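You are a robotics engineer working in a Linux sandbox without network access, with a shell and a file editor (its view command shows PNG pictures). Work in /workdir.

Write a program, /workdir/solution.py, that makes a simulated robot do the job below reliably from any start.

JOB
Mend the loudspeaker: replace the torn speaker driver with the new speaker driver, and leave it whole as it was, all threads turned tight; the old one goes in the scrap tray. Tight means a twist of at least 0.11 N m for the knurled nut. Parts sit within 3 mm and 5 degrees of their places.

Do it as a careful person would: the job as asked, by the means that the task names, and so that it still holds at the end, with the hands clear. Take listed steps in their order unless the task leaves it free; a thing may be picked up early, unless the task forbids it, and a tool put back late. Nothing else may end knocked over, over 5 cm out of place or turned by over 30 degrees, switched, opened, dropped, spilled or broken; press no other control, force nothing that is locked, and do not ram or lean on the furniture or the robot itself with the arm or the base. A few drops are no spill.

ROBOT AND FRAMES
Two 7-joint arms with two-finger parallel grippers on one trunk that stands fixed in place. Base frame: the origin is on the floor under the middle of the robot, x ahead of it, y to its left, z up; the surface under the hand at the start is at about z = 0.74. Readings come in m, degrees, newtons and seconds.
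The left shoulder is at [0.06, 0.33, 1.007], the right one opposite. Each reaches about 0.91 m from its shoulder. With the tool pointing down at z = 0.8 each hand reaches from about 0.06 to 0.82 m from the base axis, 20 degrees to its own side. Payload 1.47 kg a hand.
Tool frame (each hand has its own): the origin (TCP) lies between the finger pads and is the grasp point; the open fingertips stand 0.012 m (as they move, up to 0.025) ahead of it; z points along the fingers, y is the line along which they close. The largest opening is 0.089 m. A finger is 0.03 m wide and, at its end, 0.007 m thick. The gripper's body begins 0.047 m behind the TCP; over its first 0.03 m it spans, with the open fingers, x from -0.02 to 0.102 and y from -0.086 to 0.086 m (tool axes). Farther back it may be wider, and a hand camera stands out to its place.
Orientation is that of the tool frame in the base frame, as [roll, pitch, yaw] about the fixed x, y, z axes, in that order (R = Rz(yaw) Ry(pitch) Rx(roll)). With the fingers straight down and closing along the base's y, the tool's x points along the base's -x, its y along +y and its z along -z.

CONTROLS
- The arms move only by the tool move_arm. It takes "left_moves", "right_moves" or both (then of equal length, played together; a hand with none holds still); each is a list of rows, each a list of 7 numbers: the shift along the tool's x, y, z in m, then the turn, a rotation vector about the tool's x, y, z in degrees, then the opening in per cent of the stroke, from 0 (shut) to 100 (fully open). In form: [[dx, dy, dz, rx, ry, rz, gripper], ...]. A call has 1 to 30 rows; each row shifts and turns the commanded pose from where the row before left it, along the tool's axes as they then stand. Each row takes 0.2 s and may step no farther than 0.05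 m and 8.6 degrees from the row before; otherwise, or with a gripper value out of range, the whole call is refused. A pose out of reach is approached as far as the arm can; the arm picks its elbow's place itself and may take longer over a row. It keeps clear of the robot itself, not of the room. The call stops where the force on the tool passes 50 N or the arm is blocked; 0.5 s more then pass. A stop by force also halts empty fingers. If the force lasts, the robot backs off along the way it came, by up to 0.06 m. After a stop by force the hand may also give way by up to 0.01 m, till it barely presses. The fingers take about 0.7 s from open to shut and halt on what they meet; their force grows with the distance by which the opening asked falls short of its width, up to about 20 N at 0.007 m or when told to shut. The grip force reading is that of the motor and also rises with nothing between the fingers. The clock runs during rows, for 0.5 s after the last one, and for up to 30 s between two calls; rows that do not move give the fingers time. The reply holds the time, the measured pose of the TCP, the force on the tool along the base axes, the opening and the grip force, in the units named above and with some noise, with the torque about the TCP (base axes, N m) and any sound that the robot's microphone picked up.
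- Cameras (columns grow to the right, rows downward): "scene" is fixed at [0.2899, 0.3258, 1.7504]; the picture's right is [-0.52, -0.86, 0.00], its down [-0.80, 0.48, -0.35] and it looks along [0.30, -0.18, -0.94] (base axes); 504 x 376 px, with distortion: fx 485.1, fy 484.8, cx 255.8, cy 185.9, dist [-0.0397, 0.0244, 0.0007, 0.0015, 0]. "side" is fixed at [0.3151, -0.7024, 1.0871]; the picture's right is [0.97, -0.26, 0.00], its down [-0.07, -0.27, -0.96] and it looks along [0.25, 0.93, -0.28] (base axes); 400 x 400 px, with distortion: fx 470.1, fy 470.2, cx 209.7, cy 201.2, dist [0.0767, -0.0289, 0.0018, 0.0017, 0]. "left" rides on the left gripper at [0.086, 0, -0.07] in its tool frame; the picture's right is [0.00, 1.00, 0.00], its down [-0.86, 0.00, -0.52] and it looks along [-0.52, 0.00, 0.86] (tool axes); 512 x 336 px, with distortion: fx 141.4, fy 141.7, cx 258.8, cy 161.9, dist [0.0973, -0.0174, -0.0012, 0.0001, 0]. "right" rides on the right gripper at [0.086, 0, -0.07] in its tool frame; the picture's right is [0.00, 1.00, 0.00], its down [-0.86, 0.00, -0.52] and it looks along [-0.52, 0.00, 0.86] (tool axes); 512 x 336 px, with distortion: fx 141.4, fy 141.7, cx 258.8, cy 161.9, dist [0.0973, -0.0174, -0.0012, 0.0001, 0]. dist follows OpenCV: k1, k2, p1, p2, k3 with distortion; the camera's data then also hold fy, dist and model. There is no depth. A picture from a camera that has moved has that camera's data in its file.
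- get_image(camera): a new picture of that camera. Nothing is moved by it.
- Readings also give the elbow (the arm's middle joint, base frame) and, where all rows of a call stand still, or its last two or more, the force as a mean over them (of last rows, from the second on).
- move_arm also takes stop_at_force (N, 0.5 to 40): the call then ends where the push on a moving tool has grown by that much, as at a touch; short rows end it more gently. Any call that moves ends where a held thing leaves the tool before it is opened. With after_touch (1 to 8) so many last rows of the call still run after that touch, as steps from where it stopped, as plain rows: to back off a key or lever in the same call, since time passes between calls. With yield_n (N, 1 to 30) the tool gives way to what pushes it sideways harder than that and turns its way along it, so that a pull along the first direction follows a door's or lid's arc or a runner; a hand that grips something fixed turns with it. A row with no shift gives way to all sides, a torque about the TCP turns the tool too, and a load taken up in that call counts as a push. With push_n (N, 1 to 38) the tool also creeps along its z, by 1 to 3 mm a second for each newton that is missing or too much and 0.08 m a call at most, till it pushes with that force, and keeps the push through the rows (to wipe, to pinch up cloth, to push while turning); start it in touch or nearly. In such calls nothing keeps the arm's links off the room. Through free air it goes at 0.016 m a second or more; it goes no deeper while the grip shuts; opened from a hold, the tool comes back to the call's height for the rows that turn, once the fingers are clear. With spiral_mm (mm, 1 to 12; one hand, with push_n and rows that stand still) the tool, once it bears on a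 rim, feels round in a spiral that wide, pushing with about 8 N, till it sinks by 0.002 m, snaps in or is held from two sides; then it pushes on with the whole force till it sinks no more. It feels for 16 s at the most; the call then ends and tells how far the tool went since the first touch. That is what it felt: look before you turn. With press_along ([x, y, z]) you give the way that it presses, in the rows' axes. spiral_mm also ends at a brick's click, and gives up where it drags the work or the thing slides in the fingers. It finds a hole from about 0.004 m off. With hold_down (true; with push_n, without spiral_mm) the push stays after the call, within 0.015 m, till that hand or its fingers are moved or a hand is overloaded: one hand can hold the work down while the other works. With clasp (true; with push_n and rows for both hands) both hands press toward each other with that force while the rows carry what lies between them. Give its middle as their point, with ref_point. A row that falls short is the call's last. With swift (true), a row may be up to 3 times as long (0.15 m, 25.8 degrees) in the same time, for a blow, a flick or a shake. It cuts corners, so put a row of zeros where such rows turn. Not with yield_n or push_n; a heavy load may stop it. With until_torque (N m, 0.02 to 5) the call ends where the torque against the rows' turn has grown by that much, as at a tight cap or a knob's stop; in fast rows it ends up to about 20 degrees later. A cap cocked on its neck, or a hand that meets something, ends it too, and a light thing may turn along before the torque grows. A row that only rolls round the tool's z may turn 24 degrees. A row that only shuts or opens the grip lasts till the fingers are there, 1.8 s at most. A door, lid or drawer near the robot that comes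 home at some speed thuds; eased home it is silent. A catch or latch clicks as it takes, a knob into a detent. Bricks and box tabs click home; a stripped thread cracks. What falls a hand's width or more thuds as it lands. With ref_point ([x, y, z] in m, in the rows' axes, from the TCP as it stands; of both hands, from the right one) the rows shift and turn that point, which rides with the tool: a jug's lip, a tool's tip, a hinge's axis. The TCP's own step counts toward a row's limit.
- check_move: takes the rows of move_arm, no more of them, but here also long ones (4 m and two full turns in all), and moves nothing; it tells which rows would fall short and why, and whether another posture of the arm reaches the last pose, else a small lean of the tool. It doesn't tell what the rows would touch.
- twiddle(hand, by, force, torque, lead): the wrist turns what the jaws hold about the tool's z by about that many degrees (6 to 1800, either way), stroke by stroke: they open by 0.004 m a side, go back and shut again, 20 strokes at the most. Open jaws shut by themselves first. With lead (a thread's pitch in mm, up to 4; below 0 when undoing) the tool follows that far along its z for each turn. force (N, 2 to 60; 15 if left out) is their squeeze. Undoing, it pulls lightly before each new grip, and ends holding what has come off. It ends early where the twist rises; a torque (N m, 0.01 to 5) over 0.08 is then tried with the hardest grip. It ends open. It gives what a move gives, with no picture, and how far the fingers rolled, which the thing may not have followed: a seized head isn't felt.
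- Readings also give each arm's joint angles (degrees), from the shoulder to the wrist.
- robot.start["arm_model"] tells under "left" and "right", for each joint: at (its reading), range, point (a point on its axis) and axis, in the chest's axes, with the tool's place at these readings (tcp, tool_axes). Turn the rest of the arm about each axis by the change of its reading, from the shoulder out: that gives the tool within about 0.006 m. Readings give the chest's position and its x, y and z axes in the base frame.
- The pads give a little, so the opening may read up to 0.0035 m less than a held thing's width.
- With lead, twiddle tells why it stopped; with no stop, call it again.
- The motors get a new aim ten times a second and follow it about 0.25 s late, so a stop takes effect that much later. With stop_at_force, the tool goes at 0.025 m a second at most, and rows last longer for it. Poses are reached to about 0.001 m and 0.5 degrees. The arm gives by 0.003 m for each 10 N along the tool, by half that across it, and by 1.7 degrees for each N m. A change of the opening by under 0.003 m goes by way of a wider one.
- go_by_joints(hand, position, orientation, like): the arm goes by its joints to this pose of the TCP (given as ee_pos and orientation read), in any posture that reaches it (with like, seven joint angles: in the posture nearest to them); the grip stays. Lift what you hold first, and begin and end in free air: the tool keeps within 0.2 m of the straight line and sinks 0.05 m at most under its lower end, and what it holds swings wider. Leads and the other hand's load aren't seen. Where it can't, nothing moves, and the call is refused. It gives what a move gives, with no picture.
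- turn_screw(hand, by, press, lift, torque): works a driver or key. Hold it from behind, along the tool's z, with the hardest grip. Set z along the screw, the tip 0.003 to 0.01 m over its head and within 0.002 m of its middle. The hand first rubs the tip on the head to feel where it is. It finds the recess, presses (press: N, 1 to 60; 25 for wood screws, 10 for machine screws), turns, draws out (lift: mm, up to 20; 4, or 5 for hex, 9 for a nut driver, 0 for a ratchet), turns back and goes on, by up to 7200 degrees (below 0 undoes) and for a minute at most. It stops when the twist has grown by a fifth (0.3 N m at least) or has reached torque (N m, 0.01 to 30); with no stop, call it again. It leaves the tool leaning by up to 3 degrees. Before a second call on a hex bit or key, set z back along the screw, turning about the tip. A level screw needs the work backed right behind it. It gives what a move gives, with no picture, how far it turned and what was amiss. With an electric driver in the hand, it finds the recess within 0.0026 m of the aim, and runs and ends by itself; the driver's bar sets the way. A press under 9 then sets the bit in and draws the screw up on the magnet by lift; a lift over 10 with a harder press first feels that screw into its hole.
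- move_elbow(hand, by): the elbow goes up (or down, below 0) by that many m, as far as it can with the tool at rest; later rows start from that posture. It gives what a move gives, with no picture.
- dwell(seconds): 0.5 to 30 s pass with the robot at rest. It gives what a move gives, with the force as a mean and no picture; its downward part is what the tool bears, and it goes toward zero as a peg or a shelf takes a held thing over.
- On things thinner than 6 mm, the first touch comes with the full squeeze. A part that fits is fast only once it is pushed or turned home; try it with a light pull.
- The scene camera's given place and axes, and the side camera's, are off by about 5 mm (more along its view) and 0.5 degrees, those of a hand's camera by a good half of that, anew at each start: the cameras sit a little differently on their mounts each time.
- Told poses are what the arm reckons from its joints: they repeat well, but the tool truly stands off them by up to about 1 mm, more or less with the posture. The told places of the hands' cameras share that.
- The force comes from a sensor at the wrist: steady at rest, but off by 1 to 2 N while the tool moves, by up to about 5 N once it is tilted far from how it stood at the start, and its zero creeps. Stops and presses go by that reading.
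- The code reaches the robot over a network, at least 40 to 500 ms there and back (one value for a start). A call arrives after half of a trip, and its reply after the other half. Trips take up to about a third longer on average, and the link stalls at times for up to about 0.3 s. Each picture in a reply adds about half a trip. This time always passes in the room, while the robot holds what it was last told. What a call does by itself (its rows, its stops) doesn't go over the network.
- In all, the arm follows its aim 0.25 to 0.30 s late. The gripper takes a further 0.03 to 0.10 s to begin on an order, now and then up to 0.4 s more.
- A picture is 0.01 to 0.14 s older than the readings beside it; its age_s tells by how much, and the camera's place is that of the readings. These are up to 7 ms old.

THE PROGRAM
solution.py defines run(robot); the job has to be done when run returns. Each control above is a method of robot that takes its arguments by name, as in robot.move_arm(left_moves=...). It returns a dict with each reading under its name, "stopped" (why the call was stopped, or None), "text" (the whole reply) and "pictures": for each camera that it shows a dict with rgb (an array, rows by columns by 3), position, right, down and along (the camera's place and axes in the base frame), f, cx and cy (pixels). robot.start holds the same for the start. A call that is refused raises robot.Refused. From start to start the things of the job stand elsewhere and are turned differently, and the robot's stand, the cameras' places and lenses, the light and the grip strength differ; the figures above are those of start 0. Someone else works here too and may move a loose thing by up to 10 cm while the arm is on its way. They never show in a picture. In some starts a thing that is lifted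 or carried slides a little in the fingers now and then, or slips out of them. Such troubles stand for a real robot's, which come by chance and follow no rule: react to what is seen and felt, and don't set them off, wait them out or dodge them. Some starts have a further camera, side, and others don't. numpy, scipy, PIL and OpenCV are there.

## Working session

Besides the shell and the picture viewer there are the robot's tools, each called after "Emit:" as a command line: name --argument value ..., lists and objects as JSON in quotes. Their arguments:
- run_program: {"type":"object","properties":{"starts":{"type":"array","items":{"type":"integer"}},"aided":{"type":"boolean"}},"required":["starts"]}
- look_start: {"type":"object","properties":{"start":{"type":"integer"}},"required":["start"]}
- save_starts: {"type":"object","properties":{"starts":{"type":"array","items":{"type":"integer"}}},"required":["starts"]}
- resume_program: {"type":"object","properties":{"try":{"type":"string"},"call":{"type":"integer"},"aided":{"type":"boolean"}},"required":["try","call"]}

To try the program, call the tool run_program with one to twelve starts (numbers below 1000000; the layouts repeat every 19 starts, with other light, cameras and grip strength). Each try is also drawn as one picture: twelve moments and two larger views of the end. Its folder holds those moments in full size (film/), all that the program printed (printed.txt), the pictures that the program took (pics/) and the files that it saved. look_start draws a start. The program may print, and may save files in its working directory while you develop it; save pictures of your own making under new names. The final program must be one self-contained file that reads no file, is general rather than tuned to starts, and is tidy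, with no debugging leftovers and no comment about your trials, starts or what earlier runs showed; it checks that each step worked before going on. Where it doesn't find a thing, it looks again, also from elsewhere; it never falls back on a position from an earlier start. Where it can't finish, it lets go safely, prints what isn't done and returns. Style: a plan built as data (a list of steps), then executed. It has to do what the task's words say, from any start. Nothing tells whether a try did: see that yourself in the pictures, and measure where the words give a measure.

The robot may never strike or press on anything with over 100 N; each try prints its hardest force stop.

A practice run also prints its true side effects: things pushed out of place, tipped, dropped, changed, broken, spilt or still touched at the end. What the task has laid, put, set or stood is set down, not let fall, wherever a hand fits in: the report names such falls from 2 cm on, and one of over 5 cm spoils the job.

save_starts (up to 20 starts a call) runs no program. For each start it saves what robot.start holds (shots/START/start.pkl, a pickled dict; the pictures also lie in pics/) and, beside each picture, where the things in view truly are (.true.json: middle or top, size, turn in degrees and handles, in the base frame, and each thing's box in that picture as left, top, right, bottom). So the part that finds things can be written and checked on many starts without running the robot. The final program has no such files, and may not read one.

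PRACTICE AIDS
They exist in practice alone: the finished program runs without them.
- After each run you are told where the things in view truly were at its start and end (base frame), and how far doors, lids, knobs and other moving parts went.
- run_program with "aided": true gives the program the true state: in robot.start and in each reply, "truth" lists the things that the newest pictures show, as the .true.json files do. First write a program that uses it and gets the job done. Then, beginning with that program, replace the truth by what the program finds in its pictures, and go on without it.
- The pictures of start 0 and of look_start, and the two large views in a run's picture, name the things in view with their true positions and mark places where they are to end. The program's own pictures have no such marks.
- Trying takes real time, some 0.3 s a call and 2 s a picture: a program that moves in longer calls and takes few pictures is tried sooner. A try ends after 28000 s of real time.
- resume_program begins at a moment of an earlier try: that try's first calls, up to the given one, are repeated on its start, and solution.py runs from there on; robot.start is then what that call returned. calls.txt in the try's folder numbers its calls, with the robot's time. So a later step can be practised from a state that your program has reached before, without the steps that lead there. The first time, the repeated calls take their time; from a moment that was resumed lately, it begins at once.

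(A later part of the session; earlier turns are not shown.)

```bash
cd /workdir && sed -n 1,400p parts/4_job.py
```

```text
# ------------------------------------------------------------------------------------- the job

SURVEY_STATIONS = [
    {"right": [(0.45, -0.20, 90)], "left": [(0.45, 0.05, -90), (0.45, 0.38, -90)]},
    {"right": [(0.52, -0.30, -90)], "left": [(0.52, 0.20, 90), (0.52, 0.52, 90)]}]
HAND_FOOTPRINT = box(-0.04, 0.105, 0.09, 0.02)[0]
NUT_SPOTS = np.sign(STUDS) * (0.049, 0.040)
NUDGES = np.vstack([(0, 0), oval((0, 0), 0.0008, 0.0008, 6)[0][[0, 3, 1, 4, 2, 5]],
                    oval((0, 0), 0.0016, 0.0016, 8)[0]])
BORE_MOUTH = NUT_HEIGHT - 0.0006
NUT_OPENING = 0.022
NUT_GRIP = BAFFLE + 0.039
NUT_FREE = NUT_GRIP + 0.012
SWING = 288.0
SEEN, PLAINLY_SEEN = 0.33, 0.55
SNUG, TIGHT = 0.06, 0.125
IN_HAND = (0.004, 0.001, 0.005, 0.005, 0.03, 0.03)
ON_SEAT = (0.003, 0.003, 0.005, 0.01, 0.03, 0.03)
TRAY_FLOOR = TABLE + 0.004
LOOSE_PARTS, FALLEN = (GRILLE, NEW_DRIVER, TORN_DRIVER), (ON_ITS_SIDE, FACE_DOWN)


class Job:
    def __init__(self, robot):
        self.robot = robot
        self.arms = [Arm(robot, "left"), Arm(robot, "right")]
        self.surveys, self.views = 0, []
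        self.places = {}
        self.rests_at = {CABINET.name: BAFFLE, GRILLE.name: BAFFLE, TORN_DRIVER.name: BAFFLE,
                         NEW_DRIVER.name: TABLE + MAGNET + 0.002, SCRAP_TRAY.name: TABLE}
        self.cabinet_look = CLOSED_CABINET
        self.carried, self.astray, self.seen_as, self.in_trouble = None, None, None, False
        self.nuts = ["on its stud"] * len(STUDS)
        self.taken_spots, self.false_alarms = [], []

    # ---- looking

    @property
    def cabinet(self):
        return self.places[CABINET.name]

    def on_cabinet(self, point, height):
        return from_place(self.cabinet, (*point, height - BAFFLE))

    def off_cabinet(self, points):
        """How far points lie outside the cabinet's footprint."""
        return outside(np.append(self.on_cabinet((0.032, 0), BAFFLE), self.cabinet[3]), CABINET.size, points)

    def survey(self):
        """Picture the whole table from both hands and from the scene camera; each time from elsewhere."""
        stations = SURVEY_STATIONS[self.surveys % len(SURVEY_STATIONS)]
        self.surveys, self.views = self.surveys + 1, []
        for arm in self.arms[::-1]:
            arm.rest()
        for arm in self.arms[::-1]:
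            for x, y, yaw in stations[arm.side]:
                arm.travel((x, y, 1.06), yaw)
                self.views.append(arm.look())
            arm.rest()
        self.views.append(View(self.robot.get_image(camera="scene")["pictures"]["scene"]))

    def recognise(self, views, thing, near=None):
        """Note and return the best place for a thing in any of the pictures, or return None.

        A thing that is astray may lie askew on anything; a driver may also have fallen over.
        """
        astray, best = thing is self.astray, (0.2, None, None)
        if astray:
            guesses = [(thing, TRAY_FLOOR + thing.foot), (thing, BAFFLE + 0.008)]
            guesses += [(look, under + look.foot) for look in FALLEN for under in (TRAY_FLOOR, BAFFLE) if thing.foot]
        else:
            guesses = [(thing, self.rests_at[thing.name])]
        for view, (look, height) in product(views, guesses):
            for place, score in search(view, look, height, near):
                if score < best[0]:
                    break
                fit = refine([view], look, place, ASKEW, WIDE) if astray else refine([view], look, place, LEVEL)
                merit = score * fit.share * (fit.share > SEEN and fit.tilt < 40)
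                if look is not thing:
                    checked = any(np.linalg.norm(fit.place[:2] - point) < 0.04 for point in self.false_alarms)
                    merit *= 0.5 * (fit.share > PLAINLY_SEEN and not checked)
                if merit > best[0]:
                    best = (merit, fit.place if astray else np.insert(fit.place[[0, 1, 3]], 2, height), look)
        _, place, self.seen_as = best
        return None if place is None else self.remember(thing, place)

    def remember(self, thing, place):
        """Note a place. A thing whose ends look alike is taken to have turned as little as possible."""
        before = self.places.get(thing.name)
        if thing is not CABINET and before is not None and abs(wrap(place[3] - before[3])) > 90:
            place = place + (0, 0, 0, 180)
        self.places[thing.name] = place
        return place

    def find(self, thing, afresh=False):
        """Find a thing in the survey pictures, taking new ones if it is not there."""
        for attempt in range(3):
            if afresh or attempt:
                self.survey()
            place = self.recognise(self.views, thing)
            if place is not None:
                return place
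            if attempt and thing.name in self.places and any(thing is loose for loose in LOOSE_PARTS):
                self.astray = thing
        raise Setback(f"the {thing.name} is not to be seen")

    def work_with(self, arm):
        self.other_arm(arm).rest()
        if arm.aim[2] > 1.02:
            arm.travel((0.42, 0.25 * arm.sign, 1.0), 0.0)
        return arm

    def glance(self, arm, thing):
        """Look for a thing near its last place from where the hand is. Returns how far it is from there."""
        before = self.places[thing.name]
        place = self.recognise([arm.look()], thing, before)
        return np.inf if place is None else apart(before, place)

    def spot(self, arm, thing):
        """Go over a thing, wherever it has got to, and measure its place from there."""
        for _ in range(5):
            place = self.places[thing.name]
            yaw = arm.easy_yaw(place, place[3] + 90)
            self.work_with(arm).hover(place[:3] - about_z(yaw) @ (0.04, 0, 0), max(0.92, place[2] + 0.15), yaw)
            moved = self.glance(arm, thing)
            if moved < 0.02:
                return self.places[thing.name]
            if moved == np.inf:
                self.find(thing, afresh=True)
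        raise Setback(f"the {thing.name} is not where it was seen")

    def sight_cabinet(self, view):
        """Bring the cabinet's place up to date from a close picture. Returns whether it is still there."""
        fit = refine([view], self.cabinet_look, self.cabinet, spans=(5, 3, 2, 2))
        if fit.share > PLAINLY_SEEN:
            self.remember(CABINET, fit.place)
        return fit.share > PLAINLY_SEEN

    def over_cabinet(self, point=(0, 0), yaw=None, height=0.885):
        """Go over a point of the cabinet, in line with it unless a yaw is given, and look."""
        arm = self.work_with(self.arm)
        target = self.on_cabinet(point, height)
        arm.hover(target, height, arm.easy_yaw(target, self.cabinet[3]) if yaw is None else yaw)
        view = arm.look()
        if not self.sight_cabinet(view):
            raise Setback("the cabinet is not where it was")
        return view

    def look_all_round(self, points, height):
        """Four pictures from four sides, over these points of the cabinet."""
        arm, views = self.arm, []
        for twist, point in zip((-135, -45, 45, 135), points):
            target = self.on_cabinet(point, height)
            arm.hover(target, height, arm.bearing(target) + twist)
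            views.append(arm.look())
        return views

    def calibrate(self, height):
        """Find how the camera sits on the working hand, by looking at the cabinet from all round."""
        arm, views = self.arm, self.look_all_round([(0, 0), (0.05, 0), (-0.05, 0), (0, 0)], height)
        fit = refine(views, self.cabinet_look, self.cabinet, spans=(8, 6, 4, 2.5, 2, 2), calibrate=True)
        if fit.share < SEEN:
            arm.mount[:] = 0.0
            raise Setback("the pictures of the cabinet do not agree")
        self.remember(CABINET, fit.place)

    def free_spot(self, thing, arms, near):
        """A pose (x, y, z, yaw of the tool) at which the arms can set a thing down on the bare mat."""
        step, margin = 0.005, 30
        points = grid((0.58, 0.12), 0.55, 0.75, step) + (0, 0, TABLE)
        off_cabinet = self.off_cabinet(points)
        taken = off_cabinet == 0
        for place, size in self.taken_spots + [
                (self.places[other.name], other.size) for other in (*LOOSE_PARTS, SCRAP_TRAY)
                if other is not thing and other.name in self.places]:
            taken |= outside(place, size, points) == 0
        room = mat_clearance(self.views, points, step, taken)
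        inner = points[margin:-margin, margin:-margin]
        length, width = np.divide(thing.size, 2)
        outline = np.vstack([box(-length, length, width, 0.015)[0], line(-length, length),
                             box(-0.016, 0.016, width + 0.02, 0.015)[0]])

        def least(field, shape, yaw):
            cells = margin + np.round(shape @ about_z(yaw)[:2, :2].T / step).astype(int)
            return np.min([field[i:i + inner.shape[0], j:j + inner.shape[1]] for i, j in cells], axis=0)

        usable = np.ones(inner.shape[:2], bool)
        for arm in arms:
            distance = np.linalg.norm(inner[..., :2] - arm.shoulder[:2], axis=-1)
            usable &= (distance > 0.27) & (distance < REACH - 0.01)
        way = np.linalg.norm(inner[..., :2] - near[:2], axis=-1)
        best = (0.0, None)
        for yaw in range(-130, 131, 10):
            clearance = np.minimum(least(room, outline, yaw), least(off_cabinet, HAND_FOOTPRINT, yaw))
            bearing = np.degrees(np.arctan2(*(inner[..., :2] - arms[0].shoulder[:2]).T[::-1])).T
            fits = usable & (clearance > 0.008) & (np.abs(yaw - bearing) < 140)
            merit = np.where(fits, 0.1 + np.minimum(clearance, 0.04) - 0.04 * way, 0.0)
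            i, j = np.unravel_index(merit.argmax(), merit.shape)
            best = max(best, (merit[i, j], np.append(inner[i, j], yaw)), key=lambda entry: entry[0])
        if best[1] is None:
            raise Setback(f"there is no room on the mat for the {thing.name}")
        return best[1]

    # ---- taking and setting down the grille and the drivers

    def check_hold(self, arm, thing):
        if not arm.holds(0.02):
            raise Setback(f"the {thing.name} is not in the fingers")

    def line_up(self, arm, thing, yaw):
        """Bring the open hand close over a thing. Returns its place and the tool's yaw for the grip."""
        for _ in range(6):
            place, other = self.spot(arm, thing), self.other_arm(arm)
            if arm.distance(place) > max(REACH + 0.01, other.distance(place)):
                self.move_to_mat(thing, other, arm)
                continue
            if self.seen_as is not thing:
                (self.roll_over if self.seen_as is FACE_DOWN else self.tip_up)(arm, thing, place)
                continue
            tool_yaw = self.grip_yaw(arm, place, yaw)
            arm.hover(place, max(place[2] + 0.075, 0.87), tool_yaw)
            if thing is self.astray:
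                return place, tool_yaw
            if arm.lower(place[2] + 0.075, 4.0, 0.005):
                raise Setback(f"there is no room for the hand at the {thing.name}")
            fit = refine([arm.look()], thing, place, LEVEL, WIDE)
            shift = into_place(place, fit.place[:3]) * (1, 1, place[2] < BAFFLE and thing.foot > 0)
            if fit.share > SEEN and np.linalg.norm(shift) < 0.012:
                place = self.remember(thing, np.append(from_place(place, shift * (0.5, 1, 1)), fit.place[3]))
                return place, tool_yaw + wrap(2 * (place[3] - tool_yaw)) / 2
        self.astray = thing
        raise Setback(f"the {thing.name} does not lie as it should")

    def roll_over(self, arm, thing, top):
        """Lift a driver that lies face down by its magnet, and lay it on its side on the mat."""
        opening = arm.fingers(0.058)
        arm.hover(top, top[2] + 0.06, arm.easy_yaw(top, top[3] + 90))
        arm.lower(top[2] - 0.012 + fingertips(opening), 4.0)
        self.carried = (arm, thing, np.array([0, 0, top[2] - FACE_DOWN.foot + thing.foot - arm.aim[2], 90]))
        arm.fingers(0.0)
        self.check_hold(arm, thing)
        spot = self.free_spot(thing, [arm], arm.aim)
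        self.carry(arm, thing, spot, arm.easy_yaw(spot, spot[3] + 90))
        arm.move(arm.aim, arm.axes @ Rotation.from_euler("y", 66, degrees=True).as_matrix())
        if not arm.lower(TABLE + 0.03, 3.0, 0.004) or arm.aim[2] > TABLE + 0.065:
            self.taken_spots.append((spot, thing.size))
            raise Setback(f"the {thing.name} does not come to rest on its side")
        arm.fingers(opening)
        self.carried, self.places[thing.name] = None, spot
        arm.move(arm.aim - 0.05 * arm.axes[:, 2], step=0.01)
        arm.rise(CLEAR_HEIGHT)
        arm.glide(arm.aim)

    def tip_up(self, arm, thing, edge):
        """Push the upper edge of a driver that lies on its side over its magnet, so that it stands again."""
        arm.fingers(STROKE)
        cone = {}
        for side in (-1, 1):
            arm.hover(from_place(edge, (0, 0.15 * side, 0)), CLEAR_HEIGHT, arm.easy_yaw(edge, edge[3]))
            face = [[(*point, z) for point in line(-0.024, 0.024, 0.01 * side)] for z in np.arange(-0.04, -0.01, 0.002)]
            cone[side] = arm.look().from_above(thing.patches[0].tint, from_place(edge, face), 0.0).mean(axis=1).max()
        side = max(cone, key=cone.get)
        if cone[side] < 0.4:
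            return self.false_alarms.append(edge[:2])
        start, end = from_place(edge, [(0, side * y, fingertips(STROKE) - 0.008) for y in (0.032, -0.027)])
        arm.hover(start, start[2] + 0.05, arm.easy_yaw(edge, edge[3] + 90))
        if not arm.lower(start[2], 4.0):
            arm.move(end, step=0.004, stop_at_force=4.0)
        arm.rise(CLEAR_HEIGHT)

    def straddle_plate(self, arm):
        """Lower the fingers on either side of the plate of a driver in the cabinet, till they stand on the baffle."""
        arm.fingers(NEW_DRIVER.size[1] + 0.009)
        height = BAFFLE + fingertips(arm.opening)
        struck = arm.lower(height + 0.007, 4.0, 0.005)
        if struck or not arm.lower(height - 0.005, 2.0, 0.0015) or arm.aim[2] > height + 0.0025:
            raise Setback("the fingers do not get down beside the driver")

    def take(self, arm, thing, yaw=None):
        """Grip a thing across its middle and raise it a little. Returns its place in the tool's level frame."""
        width = thing.size[1]
        arm.fingers(width + 0.024)
        place, tool_yaw = self.line_up(arm, thing, yaw)
        astray = thing is self.astray
        if astray:
            arm.fingers(STROKE)
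        tips = place[2] + (-0.007 if thing.foot else 0.005) - 0.003 * astray
        if place[2] >= BAFFLE:
            tips = max(tips, BAFFLE - 0.0008)
        grip = tips + fingertips(width)
        arm.glide([*place[:2], arm.aim[2]], tool_yaw)
        if thing.foot and place[2] == BAFFLE:
            self.straddle_plate(arm)
        elif arm.lower(grip, 4.0, 0.005) and arm.aim[2] > grip + 0.012 * astray:
            raise Setback(f"the fingers struck something beside the {thing.name}")
        held = np.array([0, 0, place[2] - arm.aim[2], wrap(place[3] - tool_yaw)])
        self.carried = (arm, thing, held)
        arm.fingers(0.0)
        self.check_hold(arm, thing)
        arm.rise(arm.aim[2] + 0.015, step=0.005)
        self.check_hold(arm, thing)
        if not astray and not width - 0.010 < arm.read("grip_width") < width + 0.003:
            raise Setback(f"the {thing.name} is askew in the fingers")
        return held

    def grip_yaw(self, arm, place, wanted):
        """Of the two ways round to grip a thing, the one that suits the wrist and clears the cabinet."""
        def merit(yaw):
            hand = from_place(np.append(place[:3], yaw), np.pad(HAND_FOOTPRINT, ((0, 0), (0, 1))))
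            twist = abs(wrap(yaw - arm.bearing(place)))
            clear = place[2] > BAFFLE - 0.01 or self.off_cabinet(hand).min() > 0.005
            return twist < 160, clear, wanted is not None and abs(wrap(yaw - wanted)) < 90, -twist

        return wrap(max((place[3], place[3] + 180), key=merit))

    def carry(self, arm, thing, point, yaw):
        arm.rise(CLEAR_HEIGHT)
        self.check_hold(arm, thing)
        arm.hover(point, CLEAR_HEIGHT, yaw)
        self.check_hold(arm, thing)

    def set_down(self, arm, thing, held, point, yaw, surface):
        """Carry a held thing to a point and lower it till it stands on the surface there."""
        self.carry(arm, thing, point, yaw)
        place = np.array([*point[:2], surface + thing.foot, yaw + held[3]])
        grip = place[2] - held[2]
        arm.glide([*point[:2], grip + 0.05], yaw)
        for force in (2.5, 6.0):
            self.check_hold(arm, thing)
            touched = arm.lower(grip - 0.012, force, 0.004)
            self.check_hold(arm, thing)
            if touched and arm.aim[2] < grip + 0.014:
                return self.let_go(arm, thing, place)
        self.taken_spots.append((place, thing.size))
        raise Setback(f"the {thing.name} does not come to rest where it should")

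    def let_go(self, arm, thing, place):
        arm.fingers(min(STROKE, arm.read("grip_width") + 0.018))
        self.carried = self.astray = None
        self.places[thing.name], self.rests_at[thing.name] = place, place[2]
        arm.rise(arm.aim[2] + 0.05)

    def other_arm(self, arm):
        return self.arms[1 - self.arms.index(arm)]

    def move_to_mat(self, thing, *arms):
        """Have the first of the arms put a thing on the mat, where each of them can reach it."""
        self.put_on_mat(thing, self.take(arms[0], thing), *arms)

    def put_on_mat(self, thing, held, *arms):
        spot = self.free_spot(thing, arms, arms[0].aim)
        self.set_down(arms[0], thing, held, spot, spot[3], TABLE)

    # ---- nuts

    def crosswise(self, point):
        """The yaw at which the fingers close along the cabinet and the wrist has most room to screw down."""
        bearing = self.arm.bearing(self.on_cabinet(point, BAFFLE))
        return bearing + SWING / 2 - (bearing + SWING / 2 - self.cabinet[3] - 90) % 180

    def straddle_nut(self, index, twist):
        """Put the open fingers round a nut on its stud, with the wrist at this twist."""
        arm, stud = self.arm, STUDS[index]
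        arm.fingers(NUT_OPENING)
        self.over_cabinet(stud, arm.bearing(self.on_cabinet(stud, BAFFLE)) + twist)
        arm.glide(self.on_cabinet(stud, NUT_GRIP + 0.016))
        if arm.lower(NUT_GRIP):
            self.nuts[index] = "lost"
            raise Setback("the fingers struck something beside the nut")
        self.nuts[index] = "in the hand"

    def release_nut(self, index, state="on its stud"):
        self.arm.fingers(NUT_OPENING)
        self.nuts[index] = state
        self.arm.rise(0.88)

    def check_nut_held(self):
        if not self.arm.holds(0.009) or self.arm.holds(0.016):
            raise Setback("the nut is not in the fingers")

    def regrip_nut(self, twist):
        """Open, wind the wrist to this twist and shut on the nut."""
        arm, rows = self.arm, []
        if abs(twist - arm.wrist()) > 5:
            arm.opening = NUT_OPENING
            rows = [arm.row()] + arm.rows_turning(twist - arm.wrist())
        arm.opening = 0.0
        if arm.play(rows + [arm.row()]):
            raise Setback("the wrist was stopped as it turned back")
        self.check_nut_held()

    def turn_nut(self, angle, regrip=True, per_row=24.0, **options):
        """One stroke, as far as asked or as the wrist goes. Returns whether a rising torque ended it."""
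        arm = self.arm
        if regrip:
            self.regrip_nut(-np.sign(angle) * SWING / 2)
        angle = np.clip(arm.wrist() + angle, -SWING / 2, SWING / 2) - arm.wrist()
        stopped = arm.play(arm.rows_turning(angle, per_row), **options)
        if stopped and "torque" not in stopped:
```

```bash
cd /workdir && sed -n 401,776p parts/4_job.py; cat parts/5_plan.py
```

```text
            raise Setback("the wrist was stopped as it turned the nut")
        return bool(stopped)

    def nut_is_caught(self):
        """Pull lightly at the held nut. If its thread holds, go back; if not, stay 2.5 mm higher."""
        arm = self.arm
        start, before, height = arm.aim, arm.load(), arm.place()[2]
        arm.move(start + (0, 0, 0.0025))
        caught = before - arm.load() > 2.0 or arm.place()[2] - height < 0.0007
        if caught:
            arm.move(start)
        return caught

    def grip_nut(self, index, top):
        """Grip a standing nut by its head. Returns how far its foot is under the TCP."""
        arm, grip = self.arm, top[2] + 0.015
        arm.glide([*top[:2], grip + 0.018])
        if arm.lower(grip):
            if arm.aim[2] > grip + 0.0065:
                self.nuts[index] = "lost"
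                raise Setback("the fingers struck something beside the nut")
            grip = arm.aim[2] + 0.001
            arm.rise(grip)
        self.nuts[index] = "in the hand"
        arm.fingers(0.0)
        self.check_nut_held()
        return grip - top[2] + NUT_HEIGHT

    def park_nut(self, index):
        """Stand the held nut on the baffle, beside its stud."""
        arm = self.arm
        arm.rise(NUT_FREE, step=0.003)
        self.check_nut_held()
        over_spot = self.on_cabinet(NUT_SPOTS[index], min(arm.aim[2], 0.885))
        arm.glide(over_spot, self.crosswise(NUT_SPOTS[index]), step=0.015)
        self.check_nut_held()
        touched = arm.lower(BAFFLE + 0.026, 1.5, 0.002)
        self.check_nut_held()
        if not touched:
            raise Setback("the nut did not come to stand on the baffle")
        self.release_nut(index, "parked")

    # ---- after a setback

    def put_nut_away(self, index):
        """Leave the held nut on its stud if its thread holds; if not, park it."""
        if self.nut_is_caught():
            return self.release_nut(index)
        self.arm.rise(0.885, step=0.005)
        if not self.sight_cabinet(self.arm.look()):
            self.spot(self.arm, CABINET)
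        self.park_nut(index)

    def empty_hands(self):
        """Put down whatever is held, note what has slipped, open the fingers and draw the hands up."""
        if self.carried:
            arm, thing, held = self.carried
            if arm.holds(0.02):
                self.put_on_mat(thing, held, arm)
            else:
                self.carried, self.astray = None, thing
                self.places[thing.name] = np.array([*arm.aim[:2], BAFFLE, arm.yaw + held[3]])
        if "in the hand" in self.nuts:
            index = self.nuts.index("in the hand")
            if self.arm.holds(0.009):
                self.put_nut_away(index)
            else:
                self.nuts[index] = "lost"
        for arm in self.arms:
            if arm.opening == 0:
                arm.fingers(min(STROKE, arm.read("grip_width") + 0.012))
            arm.rise(CLEAR_HEIGHT)

    def retrieve_nut(self, index):
        """Look all over the cabinet for a nut that is not accounted for, and put it away."""
        arm = self.arm
        arm.fingers(STROKE)
        known = [self.on_cabinet(NUT_SPOTS[other] if state == "parked" else STUDS[other], BAFFLE)[:2]
                 for other, state in enumerate(self.nuts) if state != "lost"]
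        for middle in (STUDS[index] * 0.9, (0, 0), -STUDS[index]):
            views = self.look_all_round([middle] * 4, 0.89)
            tops = standing_nuts(views, self.on_cabinet(middle, BAFFLE), 0.08, BAFFLE + np.arange(0.017, 0.03, 0.001))
            strays = [top for top in tops if all(np.linalg.norm(top[:2] - point) > 0.008 for point in known)]
            if strays:
                top = min(strays, key=lambda top: np.linalg.norm(top - self.on_cabinet(STUDS[index], BAFFLE)))
                arm.fingers(NUT_OPENING + 0.004)
                arm.hover(top, 0.885, self.crosswise(into_place(self.cabinet, top)[:2]))
                self.grip_nut(index, top)
                return self.put_nut_away(index)
        raise Setback("a nut is not to be found")

    def recover(self):
        """Bring everything back to a known place."""
        self.false_alarms.clear()
        self.empty_hands()
        if CABINET.name in self.places:
            self.arm.aim_is_sure = False
            self.spot(self.arm, CABINET)
        if self.astray:
            self.move_to_mat(self.astray, self.arm)
        while "lost" in self.nuts:
            self.retrieve_nut(self.nuts.index("lost"))
        self.in_trouble = False

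    def give_up(self):
        """Leave everything at rest and the hands clear."""
        troubles = (Setback, self.robot.Refused)
        with suppress(*troubles):
            self.empty_hands()
        for arm in self.arms:
            with suppress(*troubles):
                if arm.opening == 0:
                    arm.lower(TABLE + fingertips(0.0))
                    arm.fingers(min(STROKE, arm.read("grip_width") + 0.012))
                arm.rest()

    # ---- the steps of the plan

    def get_bearings(self):
        self.survey()
        for thing in (CABINET, NEW_DRIVER, SCRAP_TRAY):
            self.find(thing)
        self.arm = arm = min(self.arms, key=lambda arm: max(
            arm.distance(self.on_cabinet(stud, BAFFLE)) for stud in STUDS))
        self.spot(arm, CABINET)
        arm.fingers(0.0)
        top = BAFFLE + GRILLE_HEIGHT + fingertips(0.0)
        arm.glide(self.on_cabinet((0, 0), top + 0.012))
        if not arm.lower(top - 0.010, 2.0, 0.002):
            raise Setback("the fingers did not find the top of the grille")
        arm.datum[2] += arm.aim[2] - top
        arm.aim[2] = top
        arm.rise(CLEAR_HEIGHT)
        arm.fingers(STROKE)
        self.calibrate(0.93)

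    def remove_grille(self):
        self.places.setdefault(GRILLE.name, self.cabinet)
        if self.rests_at[GRILLE.name] == TABLE:
            return
        self.cabinet_look = CABINET
        self.move_to_mat(GRILLE, self.arm)

    def study_cabinet(self):
        self.cabinet_look = OPEN_CABINET
        self.arm.fingers(STROKE)
        self.over_cabinet()
        self.calibrate(0.89)

    def remove_nut(self, index):
        if self.nuts[index] == "parked":
            return
        self.straddle_nut(index, -SWING / 2)
        for stroke in range(24):
            self.turn_nut(SWING)
            if stroke >= 6 and not self.nut_is_caught() and not self.nut_is_caught():
                return self.park_nut(index)
        raise Setback("the nut does not come off")

    def scrap_torn_driver(self):
        torn = self.places.setdefault(TORN_DRIVER.name, self.cabinet)
        arm = self.arm
        if arm.distance(self.places[SCRAP_TRAY.name]) > REACH:
            arm = self.other_arm(arm)
            if torn[2] >= BAFFLE:
                self.move_to_mat(TORN_DRIVER, self.arm, arm)
        tray = self.spot(arm, SCRAP_TRAY)
        self.set_down(arm, TORN_DRIVER, self.take(arm, TORN_DRIVER), tray, arm.easy_yaw(tray, tray[3]), TRAY_FLOOR)
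        tray = self.spot(arm, SCRAP_TRAY)
        if self.glance(arm, TORN_DRIVER) == np.inf:
            self.spot(arm, TORN_DRIVER)
        if outside(tray, SCRAP_TRAY.size, corners_of(TORN_DRIVER, self.places[TORN_DRIVER.name])).max() > 0:
            self.astray = TORN_DRIVER
            raise Setback("the torn driver is not in the scrap tray")

    def sight_held(self, thing, held):
        """Measure how a thing sits in the fingers. Returns that, and the picture with the thing left out."""
        view, tool = self.arm.look(), self.arm.place()
        guess = np.append(from_place(tool, held[:3]), tool[3] + held[3])
        fit = refine_widely(view, thing, guess, IN_HAND)
        if fit.share < PLAINLY_SEEN:
            raise Setback(f"the {thing.name} does not sit in the fingers as it should")
        view.hide(corners_of(thing, fit.place))
        return np.append(into_place(tool, fit.place[:3]), wrap(fit.place[3] - tool[3])), view

    def bring_over_seat(self, held, height, nudge=(0, 0)):
        """Line a held thing up with its seat on the cabinet, its origin at this height."""
        arm = self.arm
        yaw = arm.yaw + wrap(2 * (self.cabinet[3] - held[3] - arm.yaw)) / 2
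        arm.glide(self.on_cabinet(nudge, height) - about_z(yaw) @ held[:3], yaw)

    def carry_to_cabinet(self, thing, held):
        """Carry a thing to beside the cabinet, from where both can be seen, look, and go on over the seat."""
        arm, before = self.arm, self.cabinet
        yaw = arm.easy_yaw(before, before[3])
        for beside in sorted((self.on_cabinet((0, y), BAFFLE) for y in (-0.145, 0.145)), key=arm.distance):
            self.carry(arm, thing, beside, yaw)
            with suppress(Setback):
                held, view = self.sight_held(thing, held)
                if self.sight_cabinet(view):
                    break
        else:
            raise Setback(f"the {thing.name} and the cabinet are not both where they should be")
        if apart(before, self.cabinet) < 0.0025:
            self.remember(CABINET, before)
        self.carry(arm, thing, self.cabinet, yaw)
        return held

    def check_seated(self, thing, gap):
        """Look whether a thing that has been let go lies flat in its place, within this gap of the baffle."""
        arm = self.arm
        arm.hover(self.cabinet, 0.89, arm.yaw)
        view = arm.look()
        self.sight_cabinet(view)
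        fit = refine_widely(view, thing, self.cabinet, ON_SEAT)
        if fit.share < SEEN or np.linalg.norm(fit.place[:3] - self.cabinet[:3]) > gap or fit.tilt > 3:
            self.astray = thing
            raise Setback(f"the {thing.name} does not lie flat in its place")
        return fit.place

    def fit_new_driver(self):
        if self.rests_at[NEW_DRIVER.name] == BAFFLE:
            return
        arm = self.arm
        held = self.take(arm, NEW_DRIVER)
        held = self.carry_to_cabinet(NEW_DRIVER, held)
        self.bring_over_seat(held, BAFFLE + MAGNET + 0.012)
        for attempt in range(6):
            for height in (STUD_HEIGHT + 0.008, STUD_HEIGHT + 0.004):
                held, view = self.sight_held(NEW_DRIVER, held)
                if not self.sight_cabinet(view):
                    raise Setback("the cabinet is not where it was")
                self.bring_over_seat(held, BAFFLE + height)
            on_studs = BAFFLE + STUD_HEIGHT - held[2]
            arm.lower(BAFFLE + 0.018, 2.5, 0.002)
            self.check_hold(arm, NEW_DRIVER)
            if arm.aim[2] > on_studs - 0.003:
                arm.play([arm.row()] * 3, push_n=4, spiral_mm=2)
            if arm.aim[2] < on_studs - 0.003:
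                break
            arm.rise(on_studs + 0.006)
        else:
            raise Setback("the new driver does not go over the studs")
        self.let_go(arm, NEW_DRIVER, self.cabinet)
        self.check_seated(NEW_DRIVER, 0.003)

    def square_new_driver(self):
        """Shut the fingers on each end of the plate and the block next to it, so that the grille will clear it."""
        self.fit_new_driver()
        arm, (length, width) = self.arm, NEW_DRIVER.size
        for end in (-1, 1):
            arm.fingers(width + 0.009)
            self.over_cabinet((0.078 * end, 0))
            arm.glide(self.on_cabinet((0.078 * end, 0), BAFFLE + 0.045))
            self.straddle_plate(arm)
            arm.fingers(width - 0.004)
            arm.fingers(width + 0.009)
        arm.rise(0.88)
        ends = from_place(self.check_seated(NEW_DRIVER, 0.003), [(length / 2, 0, 0), (-length / 2, 0, 0)])
        if np.abs(into_place(self.cabinet, ends)[:, 1]).max() > 0.0009:
            raise Setback("the new driver does not lie square")

    def slip_over_stud(self, index, on_tip, off_centre):
        """Lower the held nut straight down, a little to one side after the other, till it sinks over its stud.

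        It is neither turned nor slid while it bears on the stud's rim.
        """
        arm, yaw = self.arm, self.crosswise(STUDS[index])
        for nudge in NUDGES:
            arm.rise(on_tip + 0.006, step=0.005)
            self.check_nut_held()
            aside = about_z(yaw) @ (nudge[0] - off_centre, nudge[1], 0)
            arm.glide(self.on_cabinet(STUDS[index], on_tip + 0.006) + aside, yaw, step=0.015)
            self.check_nut_held()
            touched = arm.lower(on_tip - 0.0075, 2.0, 0.0015)
            self.check_nut_held()
            if touched and arm.aim[2] < on_tip - 0.0035:
                return
            if not touched:
                break
        raise Setback("the nut does not go over its stud")

    def fit_nut(self, index):
        """Set a parked nut on its stud and turn it till its thread takes."""
        if self.nuts[index] == "on its stud":
            return
        arm, spot = self.arm, NUT_SPOTS[index]
        arm.fingers(NUT_OPENING + 0.004)
        view = self.over_cabinet(spot, self.crosswise(spot))
        top = find_bore(view, self.on_cabinet(spot, BAFFLE + BORE_MOUTH), 0.007)
        if top is None:
            self.nuts[index] = "lost"
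            raise Setback("the nut is not where it was put")
        on_tip = BAFFLE + STUD_HEIGHT + self.grip_nut(index, np.append(top[:2], BAFFLE + NUT_HEIGHT))
        self.slip_over_stud(index, on_tip, into_place(arm.place(), top)[0])
        for attempt in range(3):
            if attempt:
                arm.lower(on_tip - 0.0075, 2.0, 0.0015)
                self.regrip_nut(SWING / 2)
            arm.move(arm.aim - (0, 0, 0.001), pointing_down(arm.yaw))
            self.turn_nut(-SWING, regrip=False)
            if self.nut_is_caught():
                return self.release_nut(index)
        raise Setback("the nut does not take the thread")

    def run_nut_down(self, index):
        self.fit_nut(index)
        self.straddle_nut(index, SWING / 2)
        if not any(self.turn_nut(-SWING, until_torque=SNUG) for _ in range(14)):
            raise Setback("the nut does not come down on the driver")
        self.release_nut(index)

    def tighten_nut(self, index):
        """Turn till the fingers slip over the knurl, then measure that the nut stands a tight twist."""
        arm = self.arm
        if self.nuts[index] != "on its stud":
            self.run_nut_down(index)
        self.straddle_nut(index, SWING / 2)
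        zero = arm.twist()
        for attempt in range(8):
            for _ in range(1 if attempt else 4):
                self.turn_nut(-SWING)
            self.regrip_nut(SWING / 2)
            missing = max(0.03, TIGHT - (arm.twist() - zero))
            if self.turn_nut(-100, regrip=False, per_row=6, until_torque=missing):
                return self.release_nut(index)
        raise Setback("the nut does not come tight")

    def lay_grille(self):
        """Lay the grille in its seat, a little to one side after the other, till it is heard to snap in."""
        arm = self.arm
        turn = arm.easy_yaw(self.cabinet, self.cabinet[3]) - self.cabinet[3]
        held = self.take(arm, GRILLE, self.places[GRILLE.name][3] + turn)
        held, _ = self.sight_held(GRILLE, self.carry_to_cabinet(GRILLE, held))
        self.bring_over_seat(held, BAFFLE + 0.028)
        seated = BAFFLE - held[2]
        arm.sounds.clear()
        for nudge in NUDGES[:9] * (1.3, 1.0):
            arm.rise(seated + 0.010)
            self.bring_over_seat(held, max(arm.aim[2] + held[2], BAFFLE + 0.010), nudge)
            arm.lower(seated - 0.004, 5.0, 0.002)
            self.check_hold(arm, GRILLE)
            if arm.aim[2] > seated + 0.008:
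                raise Setback("the grille does not go over the nuts")
            if arm.heard_snap():
                break
        else:
            arm.play([arm.row()] * 3, push_n=6, spiral_mm=3)
            self.check_hold(arm, GRILLE)
        self.let_go(arm, GRILLE, self.cabinet)

    def fit_grille(self):
        """Lay the grille on, then press on its rim: it may have sprung up as the fingers opened."""
        arm = self.arm
        if self.rests_at[GRILLE.name] == TABLE:
            self.cabinet_look = OPEN_CABINET
            arm.fingers(STROKE)
            self.over_cabinet(height=0.9)
        self.lay_grille()
        self.cabinet_look = CABINET
        self.check_seated(GRILLE, 0.005)
        arm.fingers(0.044)
        top = BAFFLE + GRILLE_HEIGHT + fingertips(0.044)
        for along in (0.0, 0.06, -0.06):
            arm.glide(self.on_cabinet((along, 0), top + 0.01))
            arm.lower(top - 0.004, 6.0, 0.002)
            arm.rise(top + 0.01)
            if arm.heard_snap():
                return self.check_seated(GRILLE, 0.003)
        raise Setback("the grille does not snap in")

    def stand_clear(self):
        for arm in self.arms:
            arm.rest()


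# ------------------------------------------------------------------------------------ the plan

# After a step that is not vital has failed, the rest is still worth doing.
Step = namedtuple("Step", "what action arguments vital", defaults=[(), True])
TRIES = 6

PLAN = [
    Step("find the loudspeaker, the new driver and the scrap tray", Job.get_bearings),
    Step("take the grille off", Job.remove_grille),
    Step("measure the open cabinet", Job.study_cabinet),
    *[Step(f"take nut {index + 1} off", Job.remove_nut, (index,)) for index in range(4)],
    Step("put the torn driver in the scrap tray", Job.scrap_torn_driver),
    Step("put the new driver in", Job.fit_new_driver),
    Step("square the new driver", Job.square_new_driver),
    *[step for index in range(4) for step in (
        Step(f"put nut {index + 1} on", Job.fit_nut, (index,)),
        Step(f"screw nut {index + 1} down", Job.run_nut_down, (index,)))],
    *[Step(f"turn nut {index + 1} tight", Job.tighten_nut, (index,), vital=False) for index in range(4)],
    Step("put the grille back", Job.fit_grille),
    Step("take the hands away", Job.stand_clear),
]


def carry_out(job, step):
    """Try a step a few times. Returns whether it worked."""
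    for _ in range(TRIES):
        try:
            if job.in_trouble:
                job.recover()
            step.action(job, *step.arguments)
            return True
        except (Setback, job.robot.Refused) as trouble:
            print(f"Setback while trying to {step.what}: {trouble}.")
            job.in_trouble = True
    return False


def run(robot):
    job, undone = Job(robot), []
    for number, step in enumerate(PLAN):
        if carry_out(job, step):
            continue
        undone += PLAN[number:] if step.vital else [step]
        if step.vital:
            job.give_up()
            break
    print("Not done: " + "; ".join(step.what for step in undone) if undone else "The loudspeaker is mended.")
```

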